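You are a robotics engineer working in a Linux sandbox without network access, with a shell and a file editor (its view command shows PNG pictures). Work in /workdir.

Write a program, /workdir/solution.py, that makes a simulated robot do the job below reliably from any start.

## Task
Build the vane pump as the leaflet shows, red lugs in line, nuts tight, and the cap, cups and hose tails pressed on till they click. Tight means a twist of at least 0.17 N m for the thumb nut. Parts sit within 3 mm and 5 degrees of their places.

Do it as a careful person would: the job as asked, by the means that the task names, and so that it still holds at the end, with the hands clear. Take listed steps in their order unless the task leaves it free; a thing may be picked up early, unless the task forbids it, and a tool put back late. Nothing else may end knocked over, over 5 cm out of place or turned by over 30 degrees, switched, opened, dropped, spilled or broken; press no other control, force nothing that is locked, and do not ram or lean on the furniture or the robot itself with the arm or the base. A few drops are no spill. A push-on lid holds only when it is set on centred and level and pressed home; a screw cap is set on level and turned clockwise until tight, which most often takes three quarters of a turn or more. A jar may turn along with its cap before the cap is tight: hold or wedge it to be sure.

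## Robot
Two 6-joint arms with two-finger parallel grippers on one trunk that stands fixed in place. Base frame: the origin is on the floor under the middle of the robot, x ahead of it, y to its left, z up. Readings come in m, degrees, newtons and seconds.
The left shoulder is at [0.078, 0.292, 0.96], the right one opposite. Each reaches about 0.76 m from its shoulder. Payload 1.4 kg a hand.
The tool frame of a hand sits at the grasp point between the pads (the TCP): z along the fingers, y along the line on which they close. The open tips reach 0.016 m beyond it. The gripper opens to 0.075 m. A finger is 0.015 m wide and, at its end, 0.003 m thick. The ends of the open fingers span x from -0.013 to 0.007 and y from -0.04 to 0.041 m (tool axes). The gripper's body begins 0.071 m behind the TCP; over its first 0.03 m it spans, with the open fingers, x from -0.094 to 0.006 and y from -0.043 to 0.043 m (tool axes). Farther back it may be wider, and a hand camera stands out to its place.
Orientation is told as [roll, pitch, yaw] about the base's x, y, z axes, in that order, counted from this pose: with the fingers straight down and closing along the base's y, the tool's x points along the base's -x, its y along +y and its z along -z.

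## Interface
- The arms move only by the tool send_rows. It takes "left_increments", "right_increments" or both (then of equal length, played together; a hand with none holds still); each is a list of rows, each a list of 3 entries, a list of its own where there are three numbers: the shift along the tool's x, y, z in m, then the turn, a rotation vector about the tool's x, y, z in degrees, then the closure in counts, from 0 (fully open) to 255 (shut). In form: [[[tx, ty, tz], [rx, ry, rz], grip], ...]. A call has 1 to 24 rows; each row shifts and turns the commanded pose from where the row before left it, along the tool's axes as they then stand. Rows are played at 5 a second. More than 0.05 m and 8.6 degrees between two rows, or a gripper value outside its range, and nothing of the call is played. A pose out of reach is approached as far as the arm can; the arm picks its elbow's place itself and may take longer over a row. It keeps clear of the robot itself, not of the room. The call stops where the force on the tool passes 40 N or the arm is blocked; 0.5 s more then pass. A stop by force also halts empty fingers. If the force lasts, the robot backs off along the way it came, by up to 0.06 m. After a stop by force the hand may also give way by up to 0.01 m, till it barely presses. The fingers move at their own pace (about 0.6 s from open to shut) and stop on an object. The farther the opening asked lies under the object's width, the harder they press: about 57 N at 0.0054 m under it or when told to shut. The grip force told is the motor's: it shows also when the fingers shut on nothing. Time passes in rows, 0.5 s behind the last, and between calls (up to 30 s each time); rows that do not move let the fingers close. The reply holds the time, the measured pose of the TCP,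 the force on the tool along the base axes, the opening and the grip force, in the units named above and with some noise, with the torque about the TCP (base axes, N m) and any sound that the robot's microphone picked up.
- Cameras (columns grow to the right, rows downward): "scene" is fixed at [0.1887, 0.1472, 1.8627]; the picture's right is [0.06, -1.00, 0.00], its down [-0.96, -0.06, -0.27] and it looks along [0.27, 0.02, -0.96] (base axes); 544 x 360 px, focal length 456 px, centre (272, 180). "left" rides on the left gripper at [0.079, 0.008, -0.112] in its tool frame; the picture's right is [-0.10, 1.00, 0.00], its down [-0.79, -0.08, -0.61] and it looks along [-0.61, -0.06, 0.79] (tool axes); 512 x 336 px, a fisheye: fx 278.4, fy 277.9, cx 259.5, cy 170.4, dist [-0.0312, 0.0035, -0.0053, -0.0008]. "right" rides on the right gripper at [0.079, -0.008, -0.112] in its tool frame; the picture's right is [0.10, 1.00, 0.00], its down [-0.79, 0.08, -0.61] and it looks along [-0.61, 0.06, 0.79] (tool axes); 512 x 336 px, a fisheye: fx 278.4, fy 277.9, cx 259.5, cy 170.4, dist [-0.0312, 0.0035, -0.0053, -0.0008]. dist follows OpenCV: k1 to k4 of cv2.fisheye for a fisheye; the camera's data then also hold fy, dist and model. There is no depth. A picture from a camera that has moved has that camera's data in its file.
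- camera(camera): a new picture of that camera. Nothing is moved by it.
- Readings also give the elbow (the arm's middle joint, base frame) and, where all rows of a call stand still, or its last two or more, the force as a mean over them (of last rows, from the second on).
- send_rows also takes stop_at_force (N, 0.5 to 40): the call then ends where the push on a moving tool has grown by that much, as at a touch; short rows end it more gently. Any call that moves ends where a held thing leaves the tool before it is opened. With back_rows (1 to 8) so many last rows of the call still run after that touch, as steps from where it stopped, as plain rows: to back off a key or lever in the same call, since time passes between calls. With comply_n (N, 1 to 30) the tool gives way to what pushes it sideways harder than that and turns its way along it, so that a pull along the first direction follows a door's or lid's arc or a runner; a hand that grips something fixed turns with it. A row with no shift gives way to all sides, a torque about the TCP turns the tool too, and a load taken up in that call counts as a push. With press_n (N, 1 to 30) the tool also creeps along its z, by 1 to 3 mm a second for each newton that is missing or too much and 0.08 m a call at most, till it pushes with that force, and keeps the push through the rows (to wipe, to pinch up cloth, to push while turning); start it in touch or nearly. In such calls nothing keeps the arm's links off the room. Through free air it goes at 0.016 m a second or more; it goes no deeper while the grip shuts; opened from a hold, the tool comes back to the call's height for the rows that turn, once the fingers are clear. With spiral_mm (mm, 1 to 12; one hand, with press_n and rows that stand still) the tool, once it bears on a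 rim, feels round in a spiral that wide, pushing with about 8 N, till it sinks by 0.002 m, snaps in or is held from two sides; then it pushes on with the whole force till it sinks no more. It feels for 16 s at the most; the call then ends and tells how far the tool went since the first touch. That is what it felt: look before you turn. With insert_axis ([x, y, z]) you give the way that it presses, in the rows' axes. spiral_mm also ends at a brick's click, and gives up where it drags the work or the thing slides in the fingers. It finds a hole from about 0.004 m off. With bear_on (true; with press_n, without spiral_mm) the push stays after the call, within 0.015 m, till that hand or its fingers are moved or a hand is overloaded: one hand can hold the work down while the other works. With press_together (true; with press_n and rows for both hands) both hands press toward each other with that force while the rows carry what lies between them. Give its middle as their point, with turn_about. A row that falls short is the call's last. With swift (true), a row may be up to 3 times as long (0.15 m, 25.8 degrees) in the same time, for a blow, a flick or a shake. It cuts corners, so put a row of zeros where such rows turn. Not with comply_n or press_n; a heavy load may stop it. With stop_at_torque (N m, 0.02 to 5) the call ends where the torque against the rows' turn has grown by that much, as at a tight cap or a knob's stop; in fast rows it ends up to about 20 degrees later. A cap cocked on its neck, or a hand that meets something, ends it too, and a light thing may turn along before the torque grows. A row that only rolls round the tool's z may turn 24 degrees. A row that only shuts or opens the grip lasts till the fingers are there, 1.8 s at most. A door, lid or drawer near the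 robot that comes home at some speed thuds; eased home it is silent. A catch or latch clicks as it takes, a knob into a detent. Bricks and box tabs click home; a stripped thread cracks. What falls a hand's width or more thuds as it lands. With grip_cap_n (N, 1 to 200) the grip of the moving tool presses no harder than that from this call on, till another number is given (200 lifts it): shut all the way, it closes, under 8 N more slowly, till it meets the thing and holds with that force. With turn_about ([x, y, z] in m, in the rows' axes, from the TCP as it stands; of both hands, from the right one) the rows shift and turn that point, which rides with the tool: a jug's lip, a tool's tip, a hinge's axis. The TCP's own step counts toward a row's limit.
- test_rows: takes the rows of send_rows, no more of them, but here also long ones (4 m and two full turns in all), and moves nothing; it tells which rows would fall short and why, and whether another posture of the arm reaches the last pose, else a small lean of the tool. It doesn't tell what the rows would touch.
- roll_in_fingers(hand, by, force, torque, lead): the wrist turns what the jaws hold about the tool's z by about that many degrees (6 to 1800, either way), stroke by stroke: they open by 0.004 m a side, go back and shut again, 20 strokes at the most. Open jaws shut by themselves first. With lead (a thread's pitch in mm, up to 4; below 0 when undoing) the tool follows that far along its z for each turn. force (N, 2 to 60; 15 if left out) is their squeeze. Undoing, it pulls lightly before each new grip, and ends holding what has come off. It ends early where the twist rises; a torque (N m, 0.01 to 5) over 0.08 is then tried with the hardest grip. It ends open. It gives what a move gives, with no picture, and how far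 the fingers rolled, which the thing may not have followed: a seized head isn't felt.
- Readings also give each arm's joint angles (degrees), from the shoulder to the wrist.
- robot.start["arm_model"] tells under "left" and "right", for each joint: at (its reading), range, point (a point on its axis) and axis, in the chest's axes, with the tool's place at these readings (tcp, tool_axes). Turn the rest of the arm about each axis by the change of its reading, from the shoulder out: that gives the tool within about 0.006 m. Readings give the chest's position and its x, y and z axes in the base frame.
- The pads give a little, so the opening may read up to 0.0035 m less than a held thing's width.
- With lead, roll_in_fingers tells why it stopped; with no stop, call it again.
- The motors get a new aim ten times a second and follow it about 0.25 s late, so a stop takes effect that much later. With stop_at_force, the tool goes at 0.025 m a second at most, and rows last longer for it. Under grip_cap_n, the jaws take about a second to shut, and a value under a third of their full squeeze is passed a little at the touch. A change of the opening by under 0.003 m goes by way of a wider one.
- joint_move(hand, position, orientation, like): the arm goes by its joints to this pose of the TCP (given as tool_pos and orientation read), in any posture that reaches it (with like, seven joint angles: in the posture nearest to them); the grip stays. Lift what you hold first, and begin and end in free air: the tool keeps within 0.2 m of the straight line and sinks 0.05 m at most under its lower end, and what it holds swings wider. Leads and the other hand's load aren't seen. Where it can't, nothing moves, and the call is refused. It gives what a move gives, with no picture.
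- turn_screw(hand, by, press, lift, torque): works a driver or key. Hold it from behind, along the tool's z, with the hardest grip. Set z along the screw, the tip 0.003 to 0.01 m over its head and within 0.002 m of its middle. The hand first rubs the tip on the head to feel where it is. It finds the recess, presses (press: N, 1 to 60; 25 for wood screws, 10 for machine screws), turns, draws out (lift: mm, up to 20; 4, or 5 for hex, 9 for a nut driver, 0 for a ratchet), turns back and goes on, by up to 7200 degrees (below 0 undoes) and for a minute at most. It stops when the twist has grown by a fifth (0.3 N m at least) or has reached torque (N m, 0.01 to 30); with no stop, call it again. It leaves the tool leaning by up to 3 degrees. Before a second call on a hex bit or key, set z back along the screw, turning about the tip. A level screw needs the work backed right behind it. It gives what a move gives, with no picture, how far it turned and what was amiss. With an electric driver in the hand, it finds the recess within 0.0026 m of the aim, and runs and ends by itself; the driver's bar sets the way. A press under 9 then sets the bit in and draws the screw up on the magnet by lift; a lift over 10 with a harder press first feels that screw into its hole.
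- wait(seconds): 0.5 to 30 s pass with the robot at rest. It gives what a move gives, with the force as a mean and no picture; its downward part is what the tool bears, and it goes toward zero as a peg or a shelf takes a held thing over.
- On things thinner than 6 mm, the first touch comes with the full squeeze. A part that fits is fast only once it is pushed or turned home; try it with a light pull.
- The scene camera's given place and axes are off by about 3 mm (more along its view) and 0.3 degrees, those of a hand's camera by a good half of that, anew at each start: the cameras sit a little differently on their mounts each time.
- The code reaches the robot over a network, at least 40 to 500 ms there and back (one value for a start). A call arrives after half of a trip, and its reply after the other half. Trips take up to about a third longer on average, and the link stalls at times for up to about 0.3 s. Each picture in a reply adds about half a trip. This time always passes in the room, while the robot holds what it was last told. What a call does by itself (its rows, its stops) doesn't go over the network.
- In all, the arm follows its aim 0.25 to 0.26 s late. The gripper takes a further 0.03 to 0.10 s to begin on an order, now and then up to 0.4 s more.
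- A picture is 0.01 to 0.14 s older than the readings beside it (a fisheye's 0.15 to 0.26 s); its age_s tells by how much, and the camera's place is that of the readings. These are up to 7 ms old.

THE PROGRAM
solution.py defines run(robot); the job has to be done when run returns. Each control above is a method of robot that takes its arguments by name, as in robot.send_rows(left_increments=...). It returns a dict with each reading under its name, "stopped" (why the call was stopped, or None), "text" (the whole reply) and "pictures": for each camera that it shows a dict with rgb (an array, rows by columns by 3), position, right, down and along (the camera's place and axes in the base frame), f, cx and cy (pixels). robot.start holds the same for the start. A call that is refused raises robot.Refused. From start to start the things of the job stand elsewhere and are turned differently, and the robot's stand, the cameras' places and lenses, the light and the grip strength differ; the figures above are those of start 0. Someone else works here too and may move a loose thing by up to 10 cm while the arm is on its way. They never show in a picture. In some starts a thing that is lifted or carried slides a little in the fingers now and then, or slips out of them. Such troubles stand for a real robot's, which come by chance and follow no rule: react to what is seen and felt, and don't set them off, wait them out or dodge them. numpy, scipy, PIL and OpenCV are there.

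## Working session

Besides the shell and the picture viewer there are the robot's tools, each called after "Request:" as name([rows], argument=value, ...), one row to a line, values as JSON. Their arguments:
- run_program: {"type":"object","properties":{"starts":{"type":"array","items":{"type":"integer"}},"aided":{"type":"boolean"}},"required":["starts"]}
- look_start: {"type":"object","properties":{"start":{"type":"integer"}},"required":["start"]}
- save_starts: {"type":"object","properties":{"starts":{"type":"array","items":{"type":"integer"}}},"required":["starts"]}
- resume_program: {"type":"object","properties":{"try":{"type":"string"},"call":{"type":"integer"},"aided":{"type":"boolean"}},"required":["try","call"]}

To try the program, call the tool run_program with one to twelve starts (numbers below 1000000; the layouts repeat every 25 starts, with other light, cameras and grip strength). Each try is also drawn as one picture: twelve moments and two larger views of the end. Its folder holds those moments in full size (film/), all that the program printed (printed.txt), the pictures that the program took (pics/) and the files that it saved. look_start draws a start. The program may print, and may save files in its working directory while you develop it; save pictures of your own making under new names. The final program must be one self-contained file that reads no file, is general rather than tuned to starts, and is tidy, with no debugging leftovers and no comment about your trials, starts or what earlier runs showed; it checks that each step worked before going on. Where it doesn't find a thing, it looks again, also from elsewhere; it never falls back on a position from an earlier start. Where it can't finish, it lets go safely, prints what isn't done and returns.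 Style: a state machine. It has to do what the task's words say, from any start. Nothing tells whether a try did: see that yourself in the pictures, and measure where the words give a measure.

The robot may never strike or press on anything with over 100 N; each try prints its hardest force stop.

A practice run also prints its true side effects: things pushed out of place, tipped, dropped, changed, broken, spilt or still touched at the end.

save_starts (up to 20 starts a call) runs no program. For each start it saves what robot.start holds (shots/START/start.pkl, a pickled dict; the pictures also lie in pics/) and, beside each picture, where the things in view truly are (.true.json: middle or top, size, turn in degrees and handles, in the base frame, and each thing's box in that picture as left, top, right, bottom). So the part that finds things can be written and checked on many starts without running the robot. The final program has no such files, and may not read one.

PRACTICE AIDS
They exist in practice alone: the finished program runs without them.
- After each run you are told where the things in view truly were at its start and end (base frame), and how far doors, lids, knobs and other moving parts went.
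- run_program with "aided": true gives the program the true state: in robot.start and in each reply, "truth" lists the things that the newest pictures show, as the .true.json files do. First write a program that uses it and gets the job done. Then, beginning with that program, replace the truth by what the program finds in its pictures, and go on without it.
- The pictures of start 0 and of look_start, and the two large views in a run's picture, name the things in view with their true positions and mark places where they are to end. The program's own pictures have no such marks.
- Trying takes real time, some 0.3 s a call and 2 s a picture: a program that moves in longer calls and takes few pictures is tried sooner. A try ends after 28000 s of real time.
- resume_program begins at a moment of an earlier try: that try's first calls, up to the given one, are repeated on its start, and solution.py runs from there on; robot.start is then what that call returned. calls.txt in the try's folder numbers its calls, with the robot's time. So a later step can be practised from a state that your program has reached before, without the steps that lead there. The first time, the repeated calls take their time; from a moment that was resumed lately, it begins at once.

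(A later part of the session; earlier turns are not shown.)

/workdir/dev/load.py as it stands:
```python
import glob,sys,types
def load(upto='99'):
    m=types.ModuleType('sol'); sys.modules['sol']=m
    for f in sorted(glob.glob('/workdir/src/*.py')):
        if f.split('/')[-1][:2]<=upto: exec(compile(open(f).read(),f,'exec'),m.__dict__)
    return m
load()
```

```bash
cd /workdir && wc -l src/* dev/e1.py dev/e2.py dev/lib1.py
```

```text
   19 src/00_head.py
  406 src/10_geo.py
  301 src/20_arm.py
  166 src/30_parts.py
   33 src/35_seats.py
   96 src/40_cal.py
   69 src/45_find.py
  222 src/47_things.py
  209 src/50_plan.py
  121 dev/e1.py
   96 dev/e2.py
   88 dev/lib1.py
 1826 total
```

```bash
cd /workdir && cat src/00_head.py src/10_geo.py
```

```text
"""Builds the vane pump of the leaflet with two arms, guided by the hand cameras."""
import contextlib
import copy
import functools
import heapq
import itertools
import math

import cv2
import numpy as np
from scipy.spatial.transform import Rotation

MM = 0.001
TABLE = 0.74
UP = np.array([0.0, 0.0, 1.0])


def dbg(*words):  # dbg
    print(*words)  # dbg


# ---------------------------------------------------------------- poses

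def turn(axis, degrees):
    """Rotation matrix about a named axis."""
    c, s = math.cos(math.radians(degrees)), math.sin(math.radians(degrees))
    i, j = {"x": (1, 2), "y": (2, 0), "z": (0, 1)}[axis]
    R = np.eye(3)
    R[i, i], R[i, j], R[j, i], R[j, j] = c, -s, s, c
    return R


def from_rotvec(radians):
    return cv2.Rodrigues(np.asarray(radians, float))[0]


def to_rotvec(R):
    sine = np.array([R[2, 1] - R[1, 2], R[0, 2] - R[2, 0], R[1, 0] - R[0, 1]]) / 2
    size, cosine = math.hypot(*sine), (R[0, 0] + R[1, 1] + R[2, 2] - 1) / 2
    if cosine < -0.9:
        return Rotation.from_matrix(R).as_rotvec()
    return sine * math.atan2(size, cosine) / max(size, 1e-15)


def pose(position=(0, 0, 0), R=None):
    T = np.eye(4)
    T[:3, 3] = position
    if R is not None:
        T[:3, :3] = R
    return T


def inverse(T):
    return pose(-T[:3, :3].T @ T[:3, 3], T[:3, :3].T)


def carry(T, points):
    return np.asarray(points, float) @ T[:3, :3].T + T[:3, 3]


def shifted(T, step):
    return pose(T[:3, 3] + step, T[:3, :3])


def turned_about(T, R, point):
    return pose(point + R @ (T[:3, 3] - point), R @ T[:3, :3])


def unit(v):
    return v / np.maximum(np.linalg.norm(v, axis=-1, keepdims=True), 1e-12)


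def wrap(degrees, period=360.0):
    return (degrees + period / 2) % period - period / 2


def heading(v):
    return math.degrees(math.atan2(v[1], v[0]))


def flat(degrees):
    """Level unit vector with this heading."""
    return turn("z", degrees)[:, 0]


def angle_between(a, b):
    return math.degrees(math.acos(np.clip(unit(a) @ unit(b), -1, 1)))


def swing(a, b):
    """Smallest rotation that takes direction a to direction b."""
    return from_rotvec(unit(np.cross(a, b)) * math.radians(angle_between(a, b)))


# ---------------------------------------------------------------- shapes

class Shape:
    """Upright cylinders and prisms, given in mm, with sample points along their edges."""

    def __init__(self, spacing=2.0):
        self.spacing = spacing
        self.rounds, self.prisms, self.edges = [], [], []

    def circle(self, x, y, r, z, weight=1.0, dark=0):
        """dark: 1 where the inside is the darker side, -1 where the outside is."""
        count = max(10, int(2 * math.pi * round(r) / self.spacing))
        a = np.arange(count) * 2 * math.pi / count
        out = np.stack([np.cos(a), np.sin(a), 0 * a], 1)
        self.edges.append(((out * r + [x, y, z]) * MM, np.cross(UP, out), -out * dark, np.full(count, weight)))
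        return self

    def line(self, a, b, weight=1.0, dark=(0, 0, 0)):
        a, b = np.array(a, float), np.array(b, float)
        count = max(2, int(np.linalg.norm(b - a) / self.spacing + 0.01))
        t = (np.arange(count)[:, None] + 0.5) / count
        self.edges.append(((a + t * (b - a)) * MM, np.tile(unit(b - a), (count, 1)),
                           np.tile(np.array(dark, float), (count, 1)), np.full(count, weight)))
        return self

    def outline(self, corners, z, weight=1.0, dark=0):
        """corners run anticlockwise."""
        for a, b in zip(corners, corners[1:] + corners[:1]):
            inward = unit(np.array([a[1] - b[1], b[0] - a[0], 0.0]))
            self.line((*a, z), (*b, z), weight, inward * dark)
        return self

    def cylinder(self, x, y, r, z0, z1, top=1.0, side=1.0, foot=1.0, bore=None):
        """top, side and foot weigh its edges; bore is (x, y, r) of a hole that one can see through."""
        self.rounds.append((x * MM, y * MM, r * MM, z0 * MM, z1 * MM, side, bore and [v * MM for v in bore]))
        for z, weight in ((z1, top), (z0, foot)):
            if weight:
                self.circle(x, y, r, z, weight)
        return self

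    def prism(self, corners, z0, z1, top=1.0, side=1.0, foot=1.0):
        self.prisms.append((np.array(corners, float) * MM, z0 * MM, z1 * MM))
        for z, weight in ((z1, top), (z0, foot)):
            if weight:
                self.outline(corners, z, weight)
        for corner in corners if side else ():
            self.line((*corner, z0), (*corner, z1), side)
        return self

    def samples(self, eye):
        """Edge points, their directions, darker sides and weights, with the outlines seen from eye."""
        edges = list(self.edges)
        for x, y, r, z0, z1, weight, _ in self.rounds:
            if not weight:
                continue
            distance = math.hypot(eye[0] - x, eye[1] - y)
            count = max(1, int((z1 - z0) / (self.spacing * MM) + 0.01))
            z = z0 + (np.arange(count) + 0.5) / count * (z1 - z0)
            for sign in (-1, 1):
                a = math.atan2(eye[1] - y, eye[0] - x) + sign * math.acos(min(1.0, r / max(distance, 1e-9)))
                points = np.stack([0 * z + x + r * math.cos(a), 0 * z + y + r * math.sin(a), z], 1)
                edges.append((points, np.tile(UP, (count, 1)), np.zeros((count, 3)), np.full(count, weight)))
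        return [np.concatenate(column) for column in zip(*edges)]

    def pieces(self):
        """Corner points of convex pieces that make up the solids."""
        rim = np.array([flat(a)[:2] for a in range(0, 361, 15)])
        plans = list(self.prisms)
        for x, y, r, z0, z1, _, bore in self.rounds:
            outer = rim * r + [x, y]
            if bore:
                inner = rim * bore[2] + bore[:2]
                plans += [(np.r_[outer[k:k + 2], inner[k:k + 2]], z0, z1) for k in range(len(rim) - 1)]
            else:
                plans.append((outer, z0, z1))
        for corners, z0, z1 in plans:
            yield np.c_[np.tile(corners, (2, 1)), np.repeat([z0, z1], len(corners))]

    def spans(self, start, step, grow):
        """For each solid, the range of t in which start + t * step is inside it."""
        step = np.where(np.abs(step) < 1e-9, 1e-9, step)

        def between(z0, z1):
            a, b = (z0 - grow - start[:, 2]) / step[:, 2], (z1 + grow - start[:, 2]) / step[:, 2]
            return np.minimum(a, b), np.maximum(a, b)

        def within(x, y, r):
            ox, oy = start[:, 0] - x, start[:, 1] - y
            a = step[:, 0] ** 2 + step[:, 1] ** 2
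            b = (ox * step[:, 0] + oy * step[:, 1]) / a
            square = b * b - (ox * ox + oy * oy - r * r) / a
            root = np.where(square > 0, np.sqrt(np.abs(square)), -1e6)
            return -b - root, -b + root

        for x, y, r, z0, z1, _, bore in self.rounds:
            (a, b), (c, d) = between(z0, z1), within(x, y, r + grow)
            enter, leave = np.maximum(a, c), np.minimum(b, d)
            if bore:
                c, d = within(bore[0], bore[1], bore[2] - grow)
                yield enter, np.minimum(leave, c)
                yield np.maximum(enter, d), leave
            else:
                yield enter, leave
        for corners, z0, z1 in self.prisms:
            enter, leave = between(z0, z1)
            for a, b in zip(corners, np.roll(corners, -1, 0)):
                out = unit(np.array([b[1] - a[1], a[0] - b[0]]))
                rate = step[:, :2] @ out
                t = (grow - (start[:, :2] - a) @ out) / np.where(np.abs(rate) < 1e-12, 1e-12, rate)
                enter = np.where(rate < 0, np.maximum(enter, t), enter)
                leave = np.where(rate < 0, leave, np.minimum(leave, t))
            yield enter, leave

    def upper_side(self, T):
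        """Some points well inside the outline on what faces up when the shape lies at T, in its own frame."""
        corners = carry(T, np.concatenate(list(self.pieces())))
        axes = [np.arange(a, b, MM) for a, b in zip(corners.min(0), corners.max(0))]
        start = carry(inverse(T), np.stack(np.meshgrid(axes[0], axes[1], [corners[:, 2].max()]), -1).reshape(-1, 3))
        down = np.tile(-T[2, :3], (len(start), 1))
        depth = np.min([np.where(a < b, a, np.inf) for a, b in self.spans(start, down, -1.2 * MM)], 0)
        hit = np.random.default_rng(0).permutation(np.flatnonzero(np.isfinite(depth)))[:80]
        return start[hit] + down[hit] * (depth[hit, None] - 1.2 * MM)

    def hides(self, points, eye, grow=-0.1 * MM, skip=0.0):
        """Which points lie behind this shape as seen from eye, leaving out the first skip metres."""
        step = eye - points
        first = skip / np.linalg.norm(step, axis=1)
        hidden = np.zeros(len(points), bool)
        for enter, leave in self.spans(points, step, grow):
            hidden |= np.maximum(enter, first) < np.minimum(leave, 1)
        return hidden


def rectangle(x0, x1, y0, y1):
    return [(x0, y0), (x1, y0), (x1, y1), (x0, y1)]


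# ---------------------------------------------------------------- pictures

class Picture:
    """A camera's picture; eye is the camera's pose (right, down, along) as best known."""

    def __init__(self, data):
        self.rgb = np.ascontiguousarray(data["rgb"])
        self.size = self.rgb.shape[:2]
        self.focal = np.array([data["f"], data.get("fy", data["f"])])
        self.centre = np.array([data["cx"], data["cy"]]) - 0.5
        self.dist = np.asarray(data["dist"], float) if data.get("model") == "fisheye" else None
        axes = np.stack([data["right"], data["down"], data["along"]], 1)
        self.eye = pose(data["position"], Rotation.from_matrix(axes).as_matrix())
        lit = cv2.morphologyEx((self.rgb.max(2) > 2).astype(np.uint8), cv2.MORPH_CLOSE, np.ones((9, 9)))
        self.free = cv2.erode(lit, np.ones((7, 7)), borderValue=0) > 0
        self.wood = np.zeros(3, np.float32)

    def tones(self):
        smooth = cv2.GaussianBlur(self.rgb.astype(np.float32), (0, 0), 0.6)
        return smooth @ np.float32([[0.3, 1, -1], [0.5, 0, 2], [0.2, -1, -1]])

    def hues_of(self, rgb):
        """How much bluer, greener and brighter than the bench's wood these colours are, as logarithms."""
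        return np.log(np.asarray(rgb, np.float32) + 8) @ np.float32([[-1, -0.5, 0], [0, 1, 1], [1, -0.5, 0]]) - self.wood

    def bent(self, angle):
        return angle * (1 + sum(k * angle ** (2 * i + 2) for i, k in enumerate(self.dist)))

    def pixels(self, local):
        """Pixels of points given in the camera's axes."""
        if self.dist is None:
            return self.centre + self.focal * local[..., :2] / np.maximum(local[..., 2:], 1e-6)
        r = np.maximum(np.hypot(local[..., 0], local[..., 1]), 1e-12)
        angle = np.arctan2(r, local[..., 2])
        radius = self.bent(np.minimum(angle, 1.3)) + np.maximum(angle - 1.3, 0)
        return self.centre + self.focal * local[..., :2] * (radius / r)[..., None]

    def project(self, points):
        return self.pixels(carry(inverse(self.eye), points))

    def rays(self, pixels):
        """Directions of sight through these pixels, in the base frame."""
        xy = (np.asarray(pixels, float) - self.centre) / self.focal
        r = np.maximum(np.linalg.norm(xy, axis=-1, keepdims=True), 1e-9)
        angle = np.arctan(r) if self.dist is None else r.copy()
        for _ in range(0 if self.dist is None else 8):
            angle += r - self.bent(angle)
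        return np.concatenate([xy / r * np.sin(angle), np.cos(angle)], -1) @ self.eye[:3, :3].T

    def on_level(self, pixels, z):
        rays = self.rays(pixels)
        return self.eye[:3, 3] + rays * (z - self.eye[2, 3]) / np.minimum(rays[..., 2:], -1e-3)

    def shows(self, pixels):
        x, y = np.round(pixels[..., 0]).astype(int), np.round(pixels[..., 1]).astype(int)
        inside = (x >= 0) & (y >= 0) & (x < self.size[1]) & (y < self.size[0])
        return inside & self.free[np.clip(y, 0, self.size[0] - 1), np.clip(x, 0, self.size[1] - 1)]

    def hide(self, points, margin):
        """Leaves the convex outline of these points out of all measuring."""
        hull = cv2.convexHull(np.clip(np.round(self.project(points)), -2000, 2000).astype(np.int32))
        mask = cv2.fillConvexPoly(np.zeros(self.size, np.uint8), hull, 1)
        cv2.polylines(mask, [hull], True, 1, 2 * margin + 1)
        self.free = self.free & (mask == 0)

    def edges(self, corner, size):
        """How clearly an edge runs through each pixel of a window, for eight directions of its normal."""
        pixels = np.stack(np.meshgrid(*(c + np.arange(n) for c, n in zip(corner, size))), -1)
        field, shown = edge_field(read(self.tones, pixels), 0.04), self.shows(pixels)
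        return [np.where(shown, np.clip(field @ np.float32([math.cos(a), math.sin(a)]), 0, 1) ** 3, np.float32(0.15))
                for a in np.arange(8) * math.pi / 4]


def edge_field(tones, faint):
    """Each pixel's edge as a vector of length up to one, at twice the angle of its normal."""
    gx, gy = (cv2.Sobel(tones, -1, *d) / 8 / (tones[..., :1] + 30) for d in ((1, 0), (0, 1)))
    xx, xy, yy = (gx * gx).sum(2), (gx * gy).sum(2), (gy * gy).sum(2)
    return np.stack([xx - yy, 2 * xy], -1) / (xx + yy + faint ** 2)[..., None]


def read(image, pixels):
    """Values of an image between its pixels; pixels is an array of rows of (x, y)."""
    return cv2.remap(image, np.ascontiguousarray(pixels, np.float32), None, cv2.INTER_CUBIC,
                     borderMode=cv2.BORDER_REPLICATE)


# ---------------------------------------------------------------- fitting shapes to edges

def edge_offsets(picture, pixels, normals, dark, reach):
    """Colour steps across each edge point: their offsets in pixels and their strengths."""
    s = np.arange(-reach - 1, reach + 1.01, 0.5)
    along = normals[:, ::-1] * [-1, 1]
    line = pixels[:, None] + s[:, None] * normals[:, None]
    tones = sum(read(picture.tones, line + k * along[:, None]) for k in (-1, 0, 1)) / 3
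    slope = tones[:, 2:] - tones[:, :-2]
    strength = np.where(slope[..., 0] * dark[:, None] > 0, 0, np.linalg.norm(slope, axis=2))
    a, b, c = strength[:, :-2], strength[:, 1:-1], strength[:, 2:]
    peak = (b >= a) & (b > c)
    offsets = s[2:-2] + np.where(peak, 0.25 * (a - c) / np.minimum(a - 2 * b + c, -1e-9), 0)
    return offsets, np.where(peak, b / (tones[:, 2:-2, 0] + 30), 0)


def visible_edges(picture, shape, T, blockers=()):
    """The shape's edge points that nothing hides, in its own frame."""
    eye = carry(inverse(T), picture.eye[:3, 3])
    points, runs, dark, weights = shape.samples(eye)
    keep = ~shape.hides(points, eye) & ~shape.hides(points, eye, 0.8 * MM, 8 * MM)
    for other, place in blockers:
        into = inverse(place)
        keep &= ~other.hides(carry(into @ T, points), carry(into, picture.eye[:3, 3]), 1.2 * MM)
    return points[keep], runs[keep], dark[keep], weights[keep]


def edge_pixels(picture, T, points, runs, dark):
    pixels = picture.project(carry(T, points))
    normals = unit(picture.project(carry(T, points + runs * 1e-4)) - pixels)[:, ::-1] * [1, -1]
    return pixels, normals, np.sign(((picture.project(carry(T, points + dark * 1e-4)) - pixels) * normals).sum(1))


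def best_shifts(picture, shape, T, reach, blockers=(), count=1, blur=1.0):
    """Turns of the shape about the camera that lay its edges best on the picture's: (score, pose)."""
    points, runs, dark, weights = visible_edges(picture, shape, T, blockers)
    pixels, normals, _ = edge_pixels(picture, T, points, runs, dark)
    if len(pixels) < 4:
        return [(0.0, T)]
    bins = np.round(np.arctan2(normals[:, 1], normals[:, 0]) * 8 / math.pi).astype(int) % 8
    places = np.clip(np.round(pixels).astype(int), -reach - 1, np.array(picture.size[::-1]) + reach)
    maps = picture.edges(places.min(0) - reach, np.ptp(places, axis=0) + 2 * reach + 1)
    score = np.zeros((2 * reach + 1,) * 2, np.float32)
    for (x, y), k, weight in zip(places - places.min(0), bins, weights):
        score += weight * maps[k][y:y + 2 * reach + 1, x:x + 2 * reach + 1]
    score = cv2.GaussianBlur(score, (0, 0), blur) / max(weights.sum(), 1)
    peaks = np.argwhere(score >= cv2.dilate(score, np.ones((5, 5))))
    peaks = peaks[np.argsort(-score[tuple(peaks.T)])][:count]
    middle = pixels.mean(0)
    return [(float(score[y, x]), turned_about(T, swing(picture.rays(middle), picture.rays(
        middle + [x - reach, y - reach])), picture.eye[:3, 3])) for y, x in peaks]


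def spread(turns, slides, axes=np.eye(3)):
    """Covariance of a pose from its deviations in degrees about and mm along these axes."""
    root = np.kron(np.eye(2), axes) * np.r_[turns, slides]
    return root @ root.T + 1e-8 * np.eye(6)


def twisted(T, twist, pivot):
    return shifted(turned_about(T, from_rotvec(np.radians(twist[:3])), pivot), twist[3:] * MM)


def twist_between(A, B, pivot):
    """The turn (degrees) about the pivot and the shift (mm) that take pose A to pose B."""
    D = B @ inverse(A)
    return np.r_[np.degrees(to_rotvec(D[:3, :3])), (carry(D, pivot) - pivot) / MM]


class Fit:
    """A shape's pose, fitted to a picture's edges, given an expected pose and its spread about a pivot."""

    def __init__(self, picture, shape, expected, covariance, pivot=None, start=None, blockers=(), reach=4):
        self.pivot = expected[:3, 3] if pivot is None else pivot
        self.pose = expected if start is None else start
        self.support = self.seen = self.surprise = 0.0
        prior = self.prior = self.information = np.linalg.inv(covariance)
        widths = [w for w in (8, 6, 4, 3) if w <= reach] + [2, 2, 1.5, 1.5]
        for step, width in enumerate(widths):
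            if step % 3 == 0:
                points, runs, dark, weights = visible_edges(picture, shape, self.pose, blockers)
            if len(points) < 4:
                return
            pixels, normals, darker = edge_pixels(picture, self.pose, points, runs, dark)
            offsets, strength = edge_offsets(picture, pixels, normals, darker, math.ceil(width))
            pick = (np.sqrt(np.minimum(strength, 0.2)) * np.exp(-(offsets / width) ** 2)).argmax(1)[:, None]
            offsets, strength = (np.take_along_axis(v, pick, 1)[:, 0] for v in (offsets, strength))
            shown = weights * picture.shows(pixels)
            clear = np.clip((strength - 0.015) / 0.06, 0, 1)
            rates = np.stack([((picture.project(carry(twisted(self.pose, d, self.pivot), points)) - pixels)
                               * normals).sum(1) for d in np.eye(6) * 0.01], 1) / 0.01
            away = twist_between(expected, self.pose, self.pivot)
            change = np.zeros(6)
            for _ in range(3):
                left = offsets - rates @ change
                trust = shown * clear / (1 + (left / (0.3 * width)) ** 2) / 0.8
                self.information = prior + rates.T @ (rates * trust[:, None])
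                change = np.linalg.solve(self.information, rates.T @ (trust * offsets) - prior @ away)
            self.pose = twisted(self.pose, change, self.pivot)
            self.seen = float(shown.sum())
            self.support = float((shown * clear * np.exp(-(left / 0.9) ** 2)).sum() / max(self.seen, 1))
            self.surprise = math.sqrt((away + change) @ prior @ (away + change))

    @property
    def doubt(self):
        """Covariance of the fitted pose about the pivot, allowing for errors that neighbouring edge points share."""
        return np.linalg.inv(self.prior + (self.information - self.prior) / 4)
```

```bash
cd /workdir && cat src/20_arm.py
```

```text
# ---------------------------------------------------------------- the arm's geometry

SIGN = {"left": 1, "right": -1}
UPPER_ARM, FOREARM, WRIST, ELBOW_BEND = 0.264, 0.2523, 0.0738, 13.75
WRIST_TO_TCP = np.array([0.044, 0.0, 0.1665])
FINGERS_DOWN = np.diag([-1.0, 1.0, -1.0])
LOWEST = np.array([-140.0, -80.0, 26.0, -86.0, 5.0, -115.0])
HIGHEST = np.array([140.0, 112.0, 168.0, 86.0, 175.0, 115.0])
COMMANDABLE = np.array([[-146.0, -86.0, 23.0, -87.5, 3.0, -117.5], [170.0, 116.0, 173.0, 87.5, 177.0, 117.5]])
STIFFNESS = np.array([80.0, 80.0, 80.0, 10.0, 10.0, 10.0])
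CRUISE = TABLE + 0.18


def arm_axis(side):
    return np.array([0.06, 0.3 * SIGN[side], 0.96])


def tool_pose(side, q):
    """The TCP's pose for six joint angles."""
    s = SIGN[side]
    slopes = np.radians([q[1], q[1] + q[2] - ELBOW_BEND, q[1] + q[2] + q[3]])
    links = np.array([UPPER_ARM, FOREARM, WRIST])
    swivel = turn("z", -s * q[0])
    R = swivel @ turn("y", sum(q[1:4]) - 180) @ turn("x", s * (q[4] - 90)) @ turn("z", s * q[5]) @ FINGERS_DOWN
    wrist = swivel @ [0.02 + links @ np.sin(slopes), 0, links @ np.cos(slopes)]
    return pose(arm_axis(side) + wrist + R @ WRIST_TO_TCP, R)


def joint_angles(side, T):
    """Joint angles for one or many poses; out of reach, the elbow's angle lies just below its range."""
    s = SIGN[side]
    wrist = T[..., :3, 3] - T[..., :3, :3] @ WRIST_TO_TCP - arm_axis(side)
    swivel = np.arctan2(wrist[..., 1], wrist[..., 0])
    R, c, n = T[..., :3, :3] @ FINGERS_DOWN, np.cos(swivel)[..., None], np.sin(swivel)[..., None]
    out, across = c * R[..., 0, :] + n * R[..., 1, :], c * R[..., 1, :] - n * R[..., 0, :]
    slope = np.arctan2(out[..., 2], R[..., 2, 2]) + math.pi
    r = np.hypot(wrist[..., 0], wrist[..., 1]) - 0.02 - WRIST * np.sin(slope)
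    z = wrist[..., 2] - WRIST * np.cos(slope)
    elbow = np.arccos(np.clip((r * r + z * z - UPPER_ARM ** 2 - FOREARM ** 2) / (2 * UPPER_ARM * FOREARM), -1, 1))
    elbow = np.maximum(elbow, math.radians(LOWEST[2] - ELBOW_BEND - 3))
    shoulder = np.arctan2(r, z) - np.arctan2(FOREARM * np.sin(elbow), UPPER_ARM + FOREARM * np.cos(elbow))
    q = np.stack([-s * swivel, shoulder, elbow, slope - shoulder - elbow,
                  -s * np.arcsin(np.clip(across[..., 2], -1, 1)), s * np.arctan2(across[..., 0], across[..., 1])], -1)
    return np.degrees(q) + [0, 0, ELBOW_BEND, -ELBOW_BEND, 90, 0]


# What makes the tool lie off its reading: the joints' offsets (0-5) and sag (6-8) in degrees, the shift (9-11, mm)
# and tilt (12-13) of the arm's foot, and the errors in mm of the hand's length (14) and of the links (15-18).
USUAL_FLAWS = np.array([0, -0.2, -0.3, 0, 0, 0, 0.6, 0.8, 1.0, 3, 0, -1.5, 0, -0.55, -3, -1.3, -1.3, 0.5, 0])
FLAW_SIZES = np.array([0.7, 0.5, 0.6, 3, 2, 2, 0.2, 0.3, 0.3, 3, 3, 3, 0.3, 0.35, 3, 2.5, 2.5, 2.5, 2.5])
WORKING_POSTURE = np.array([8.0, 9.0, 100.0, 71.0, 90.0, 8.0])


def foot_shift(side, flaws):
    """The readings are zeroed so that the joints' offsets hardly move the tool in a working posture."""
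    offsets = flaws[:6] - USUAL_FLAWS[:6]
    return flaws[9:12] * MM + (tool_pose(side, WORKING_POSTURE) - tool_pose(side, WORKING_POSTURE + offsets))[:3, 3]


def flawed_pose(side, q, flaws):
    slopes = np.radians([q[1], q[1] + q[2] - ELBOW_BEND, q[1] + q[2] + q[3]])
    loads = np.cumsum((np.sin(slopes) * [0.8, 0.5, 0.27])[::-1])[::-1]
    T = tool_pose(side, q + flaws[:6] + np.r_[0, flaws[6:9] * loads, 0, 0])
    links = turn("z", -SIGN[side] * q[0]) @ [flaws[15:18] @ np.sin(slopes), flaws[18], flaws[15:18] @ np.cos(slopes)]
    T = shifted(T, foot_shift(side, flaws) + (links + T[:3, 2] * flaws[14]) * MM)
    return turned_about(T, turn("x", flaws[12]) @ turn("y", flaws[13]), arm_axis(side))


def strain_for(side, q, push):
    """How far the soft joints must be aimed beyond q for the tool to exert this torque and force."""
    T = tool_pose(side, q)
    rates = np.array([twist_between(T, tool_pose(side, q + step), T[:3, 3]) for step in 0.01 * np.eye(6)]) / 0.01
    return np.degrees(rates @ (push * np.repeat([1, math.degrees(MM)], 3)) / STIFFNESS)


def downward(newtons):
    return np.multiply.outer(newtons, [0, 0, 0, 0, 0, -1.0])


def joint_room(q):
    """Degrees left to the nearest joint limit."""
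    return np.minimum(q - LOWEST, HIGHEST - q).min(-1)


def hand_axes(yaw, lean):
    """Tool axes with level closing line, the fingers leaning toward the heading yaw."""
    return turn("z", yaw) @ turn("y", -lean) @ FINGERS_DOWN


def grip_for(width):
    return 255 * (1 - width / 75)


def nominal_mount(side):
    angles = [-37.77, 0, 90 + 5.6 * SIGN[side]]
    return pose([0.0788, 0.00782 * SIGN[side], -0.1132], Rotation.from_euler("xyz", angles, degrees=True).as_matrix())


# The finger's corners as the hand camera sees them, in mm: x, distance from the inner face, z.
FINGER_TIP, FINGER_KINK, FINGER_SHOULDER = (7.53, 1.7, 11.27), (7.9, 6.2, -15.4), (8.08, 21.41, -52.13)
FINGER_BACK = (-6.43, 0, 16.38), (-45.76, 0, -42.97)


def finger_points(corners, sign, width):
    return (np.array(corners, float) + [0, width / 2, 0]) * [1, sign, 1]


def finger_outline(width):
    """Edges of both fingers that stand out against the bench."""
    shape = Shape(2.5)
    for sign in (1, -1):
        tip, kink, shoulder, a, b = finger_points([FINGER_TIP, FINGER_KINK, FINGER_SHOULDER, *FINGER_BACK], sign, width)
        for start, end, inward in ((tip, kink, -sign), (kink, shoulder, -sign), (a, b, sign)):
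            shape.line(start + 0.1 * (end - start), start + 0.9 * (end - start), dark=(0, inward, 0))
        shape.line(tip - [0, 0.8 * sign, 0], tip - [0, 0.2 * sign, 0], 2.0, (0, 0, -1))
    return shape


def gripper_outlines(side, width):
    """Convex pieces of the gripper that cover part of its camera's picture, in mm."""
    for sign in (1, -1):
        yield finger_points([FINGER_TIP, FINGER_KINK, (8, 0, 11), (8, 0, -15), FINGER_BACK[0], (-27, 0, -15)], sign, width)
        yield finger_points([FINGER_KINK, FINGER_SHOULDER, (8, 0, -15), (-27, 0, -15), (6, 24, -64), (6, 0, -66),
                             (-62, 0, -66), (-30, 24, -70)], sign, width)
    for y in range(-42, 42, 14):
        yield np.array([(x, y + step, z) for x in (6, -90) for step in (0, 14) for z in (-74.5, -110)])
    for y in (-20, -1, 18):
        yield np.array([(x, (width / 2 - y - step) * SIGN[side], z)
                        for x in (6, -8) for step in (0, 19) for z in (-64, -76)])


# ---------------------------------------------------------------- one arm

class Arm:
    """Moves one arm by its true poses and takes its pictures."""

    LAG = np.array([0.17, 0.6, 0.38, 0.22, 0.24, 0.2])
    SLIGHT = np.array([0.06, 0.15, 0.15, 0.2, 0.2, 0.3])

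    def __init__(self, robot, side):
        self.robot, self.side = robot, side
        self.errors = USUAL_FLAWS
        self.mount = self.first_mount = nominal_mount(side)
        self.grip, self.wood = 0, np.zeros(3, np.float32)
        self.sag = self.strain = np.array([0, 0, -0.2, 0, 0, 0])
        self.weight, self.load_point = 0.0, np.zeros(3)
        self.note(robot.start)
        self.aim = self.reading

    def note(self, reply):
        self.reply, self.stopped = reply, reply["stopped"]
        R = Rotation.from_euler("xyz", reply[self.side + "_orientation"], degrees=True).as_matrix()
        self.reading = pose(reply[self.side + "_tool_pos"], R @ FINGERS_DOWN)
        self.force = np.array(reply.get(self.side + "_mean force", reply[self.side + "_wrist_force"]))
        self.torque = np.array(reply[self.side + "_wrist_torque"])
        self.width = reply[self.side + "_gripper_width"] / MM
        self.squeeze = reply[self.side + "_grasp_force"]

    def true_pose(self, reading, errors=None):
        q = joint_angles(self.side, reading)
        return flawed_pose(self.side, q, self.errors if errors is None else errors)

    @property
    def pose(self):
        return self.true_pose(self.reading)

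    @property
    def joints(self):
        return joint_angles(self.side, self.reading)

    def rough_joints(self, T):
        """About what the joints must read for the tool to lie truly at one or many poses."""
        moved = np.array(T)
        moved[..., :3, 3] -= foot_shift(self.side, self.errors) + T[..., :3, 2] * self.errors[14] * MM
        return joint_angles(self.side, moved) - self.errors[:6] - [0, 0.3, 0.6, 0, 0, 0]

    def joints_for(self, T):
        wanted = q = self.rough_joints(T)
        for _ in range(2):
            q = q + wanted - self.rough_joints(flawed_pose(self.side, q, self.errors))
        return q

    def picture(self, data=None):
        picture = Picture(data or self.robot.camera(camera=self.side)["pictures"][self.side])
        picture.reading = picture.eye @ inverse(nominal_mount(self.side))
        picture.arm = self
        self.place(picture)
        for piece in gripper_outlines(self.side, self.width):
            picture.hide(carry(picture.tool, piece * MM), 3)
        return picture

    def place(self, picture):
        picture.tool = self.true_pose(picture.reading)
        picture.eye, picture.wood = picture.tool @ self.mount, self.wood

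    def find_mount(self, data):
        """Fits the camera's place on the hand to the open fingers in its picture."""
        picture, shape = Picture(data), finger_outline(self.width)
        picture.eye = self.mount
        loose = spread([0.15] * 3, [0.9, 0.9, 2.2], self.mount[:3, :3])
        start = best_shifts(picture, shape, np.eye(4), 8)[0][1]
        fit = Fit(picture, shape, np.eye(4), loose, self.mount[:3, 3], start, reach=8)
        fit = Fit(picture, shape, np.eye(4), loose, self.mount[:3, 3], fit.pose, reach=4)
        if fit.support > 0.6:
            self.mount = self.first_mount = inverse(fit.pose) @ self.mount
        return fit

    def play(self, aims, grip=None, **options):
        """Sends the commanded pose through these poses; ends early at a stop."""
        self.grip = self.grip if grip is None else int(np.clip(round(grip), 0, 255))
        steps, last = [], self.aim
        for aim in aims:
            twist = twist_between(last, aim, last[:3, 3])
            count = max(1, math.ceil(max(np.linalg.norm(twist[:3]) / 8.4, np.linalg.norm(twist[3:]) / 49)))
            steps += [twisted(last, twist * (k + 1) / count, last[:3, 3]) for k in range(count)]
            last = aim
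        for first in range(0, len(steps), 24):
            chain = [self.aim] + steps[first:first + 24]
            moves = [inverse(a) @ b for a, b in zip(chain, chain[1:])]
            rows = [[m[:3, 3].round(7).tolist(), np.degrees(to_rotvec(m[:3, :3])).round(5).tolist(), self.grip]
                    for m in moves]
            self.note(self.robot.send_rows(**{self.side + "_increments": rows}, **options))
            self.aim = chain[-1]
            if self.stopped or "out of reach" in self.reply["text"]:
                self.let_aim_follow()
                return False
        return True

    def let_aim_follow(self):
        """After a call that ended early, makes the commanded pose a known one again."""
        self.aim, self.strain = self.reading, np.zeros(6)
        if not self.stopped:
            with contextlib.suppress(self.robot.Refused):
                self.note(self.robot.joint_move(hand=self.side, position=self.reply[self.side + "_tool_pos"],
                                                orientation=self.reply[self.side + "_orientation"]))

    def aim_for(self, q, push, lead=0.0):
        """The pose to command for the joints to read q while the tool bears its load and exerts this push."""
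        T = tool_pose(self.side, q)
        push = push + np.r_[np.cross(T[:3, :3] @ self.load_point, UP), UP] * self.weight
        self.strain = self.sag + (strain_for(self.side, q, push) if push.any() else 0)
        return tool_pose(self.side, np.clip(q + lead + self.strain, *COMMANDABLE))

    def reach(self, path, rest=3, grip=None, pushes=None, **options):
        """Follows joint angles as they shall read, leading each joint by its friction.

        In touch with something, pushes gives the torque and force that the tool shall exert, in all rows or each."""
        held, aims, free = self.joints, [], pushes is None
        lead = np.clip(joint_angles(self.side, self.aim) - self.strain - held, -self.LAG, self.LAG)
        for q, push in zip(path, np.broadcast_to(np.zeros(6) if free else pushes, (len(path), 6))):
            moving = np.abs(q - held) > self.SLIGHT
            lead, held = np.where(moving, np.sign(q - held) * self.LAG, lead), np.where(moving, q, held)
            aims.append(self.aim_for(q, push, lead))
        done = self.play(aims + aims[-1:] * rest, grip, **options)
        if done and free and rest:
            self.sag = np.clip(self.sag + (path[-1] - self.joints) * [0, 0.3, 0.3, 0.3, 0.2, 0], -2, 2)
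        return done

    def line(self, T, pace=20.0):
        """Joint angles along the straight way to T, pace mm a row at the most."""
        start = self.pose
        twist = twist_between(start, T, start[:3, 3])
        count = max(1, math.ceil(max(np.linalg.norm(twist[:3]) * 3, np.linalg.norm(twist[3:])) / pace))
        return [self.joints_for(twisted(start, twist * (k + 1) / count, start[:3, 3])) for k in range(count)]

    def move(self, T, pace=20.0, **options):
        return self.reach(self.line(T, pace), **options)

    def ease(self):
        """Takes all strain off the joints, so that the tool stays where it is."""
        return self.play([self.aim_for(self.joints, np.zeros(6))])

    def open_to(self, width, **options):
        return self.play([self.aim], grip_for(width), **options)

    def raised(self, q, height):
        """The posture with the TCP at least this high, as nearly over its place as the joints allow."""
        T = tool_pose(self.side, q)
        if T[2, 3] >= height:
            return q
        return np.clip(joint_angles(self.side, shifted(T, UP * (height - T[2, 3]))), LOWEST, HIGHEST)

    def climb(self, q, height):
        z = tool_pose(self.side, q)[2, 3]
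        return [self.raised(q, h) for h in np.linspace(z, height, math.ceil(max(height - z, 0) / 0.02) + 1)]

    def travel(self, T, relief=None, load=np.zeros((0, 3)), **options):
        """Goes up, across and down to T, high enough for the hand and the points of its load to clear the relief."""
        start, end = self.joints, self.joints_for(T)
        count = math.ceil(max(np.abs(end - start).max() / 6, math.dist(self.pose[:3, 3], T[:3, 3]) / 0.035, 1))
        across, heights = np.linspace(start, end, count + 1), np.full(count + 1, CRUISE)
        if relief:
            poses = np.array([flawed_pose(self.side, q, self.errors) for q in np.linspace(start, end, 4 * count + 1)])
            depths = relief.depths(poses, np.r_[hand_points(self.side, round(self.width)), load])[-1]
            needed = np.pad(poses[:, 2, 3] + (depths + 15) * MM + self.reading[2, 3] - self.pose[2, 3], 4, "edge")
            needed = np.array([needed[4 * k:4 * k + 9].max() for k in range(count + 1)])
            heights = np.minimum(np.maximum.accumulate(needed), np.maximum.accumulate(needed[::-1])[::-1])
        path = [self.raised(q, height) for q, height in zip(across[1:-1], heights[1:])]
        return self.reach(self.climb(start, heights[0])[1:] + path + self.climb(end, heights[-1])[::-1], **options)
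```

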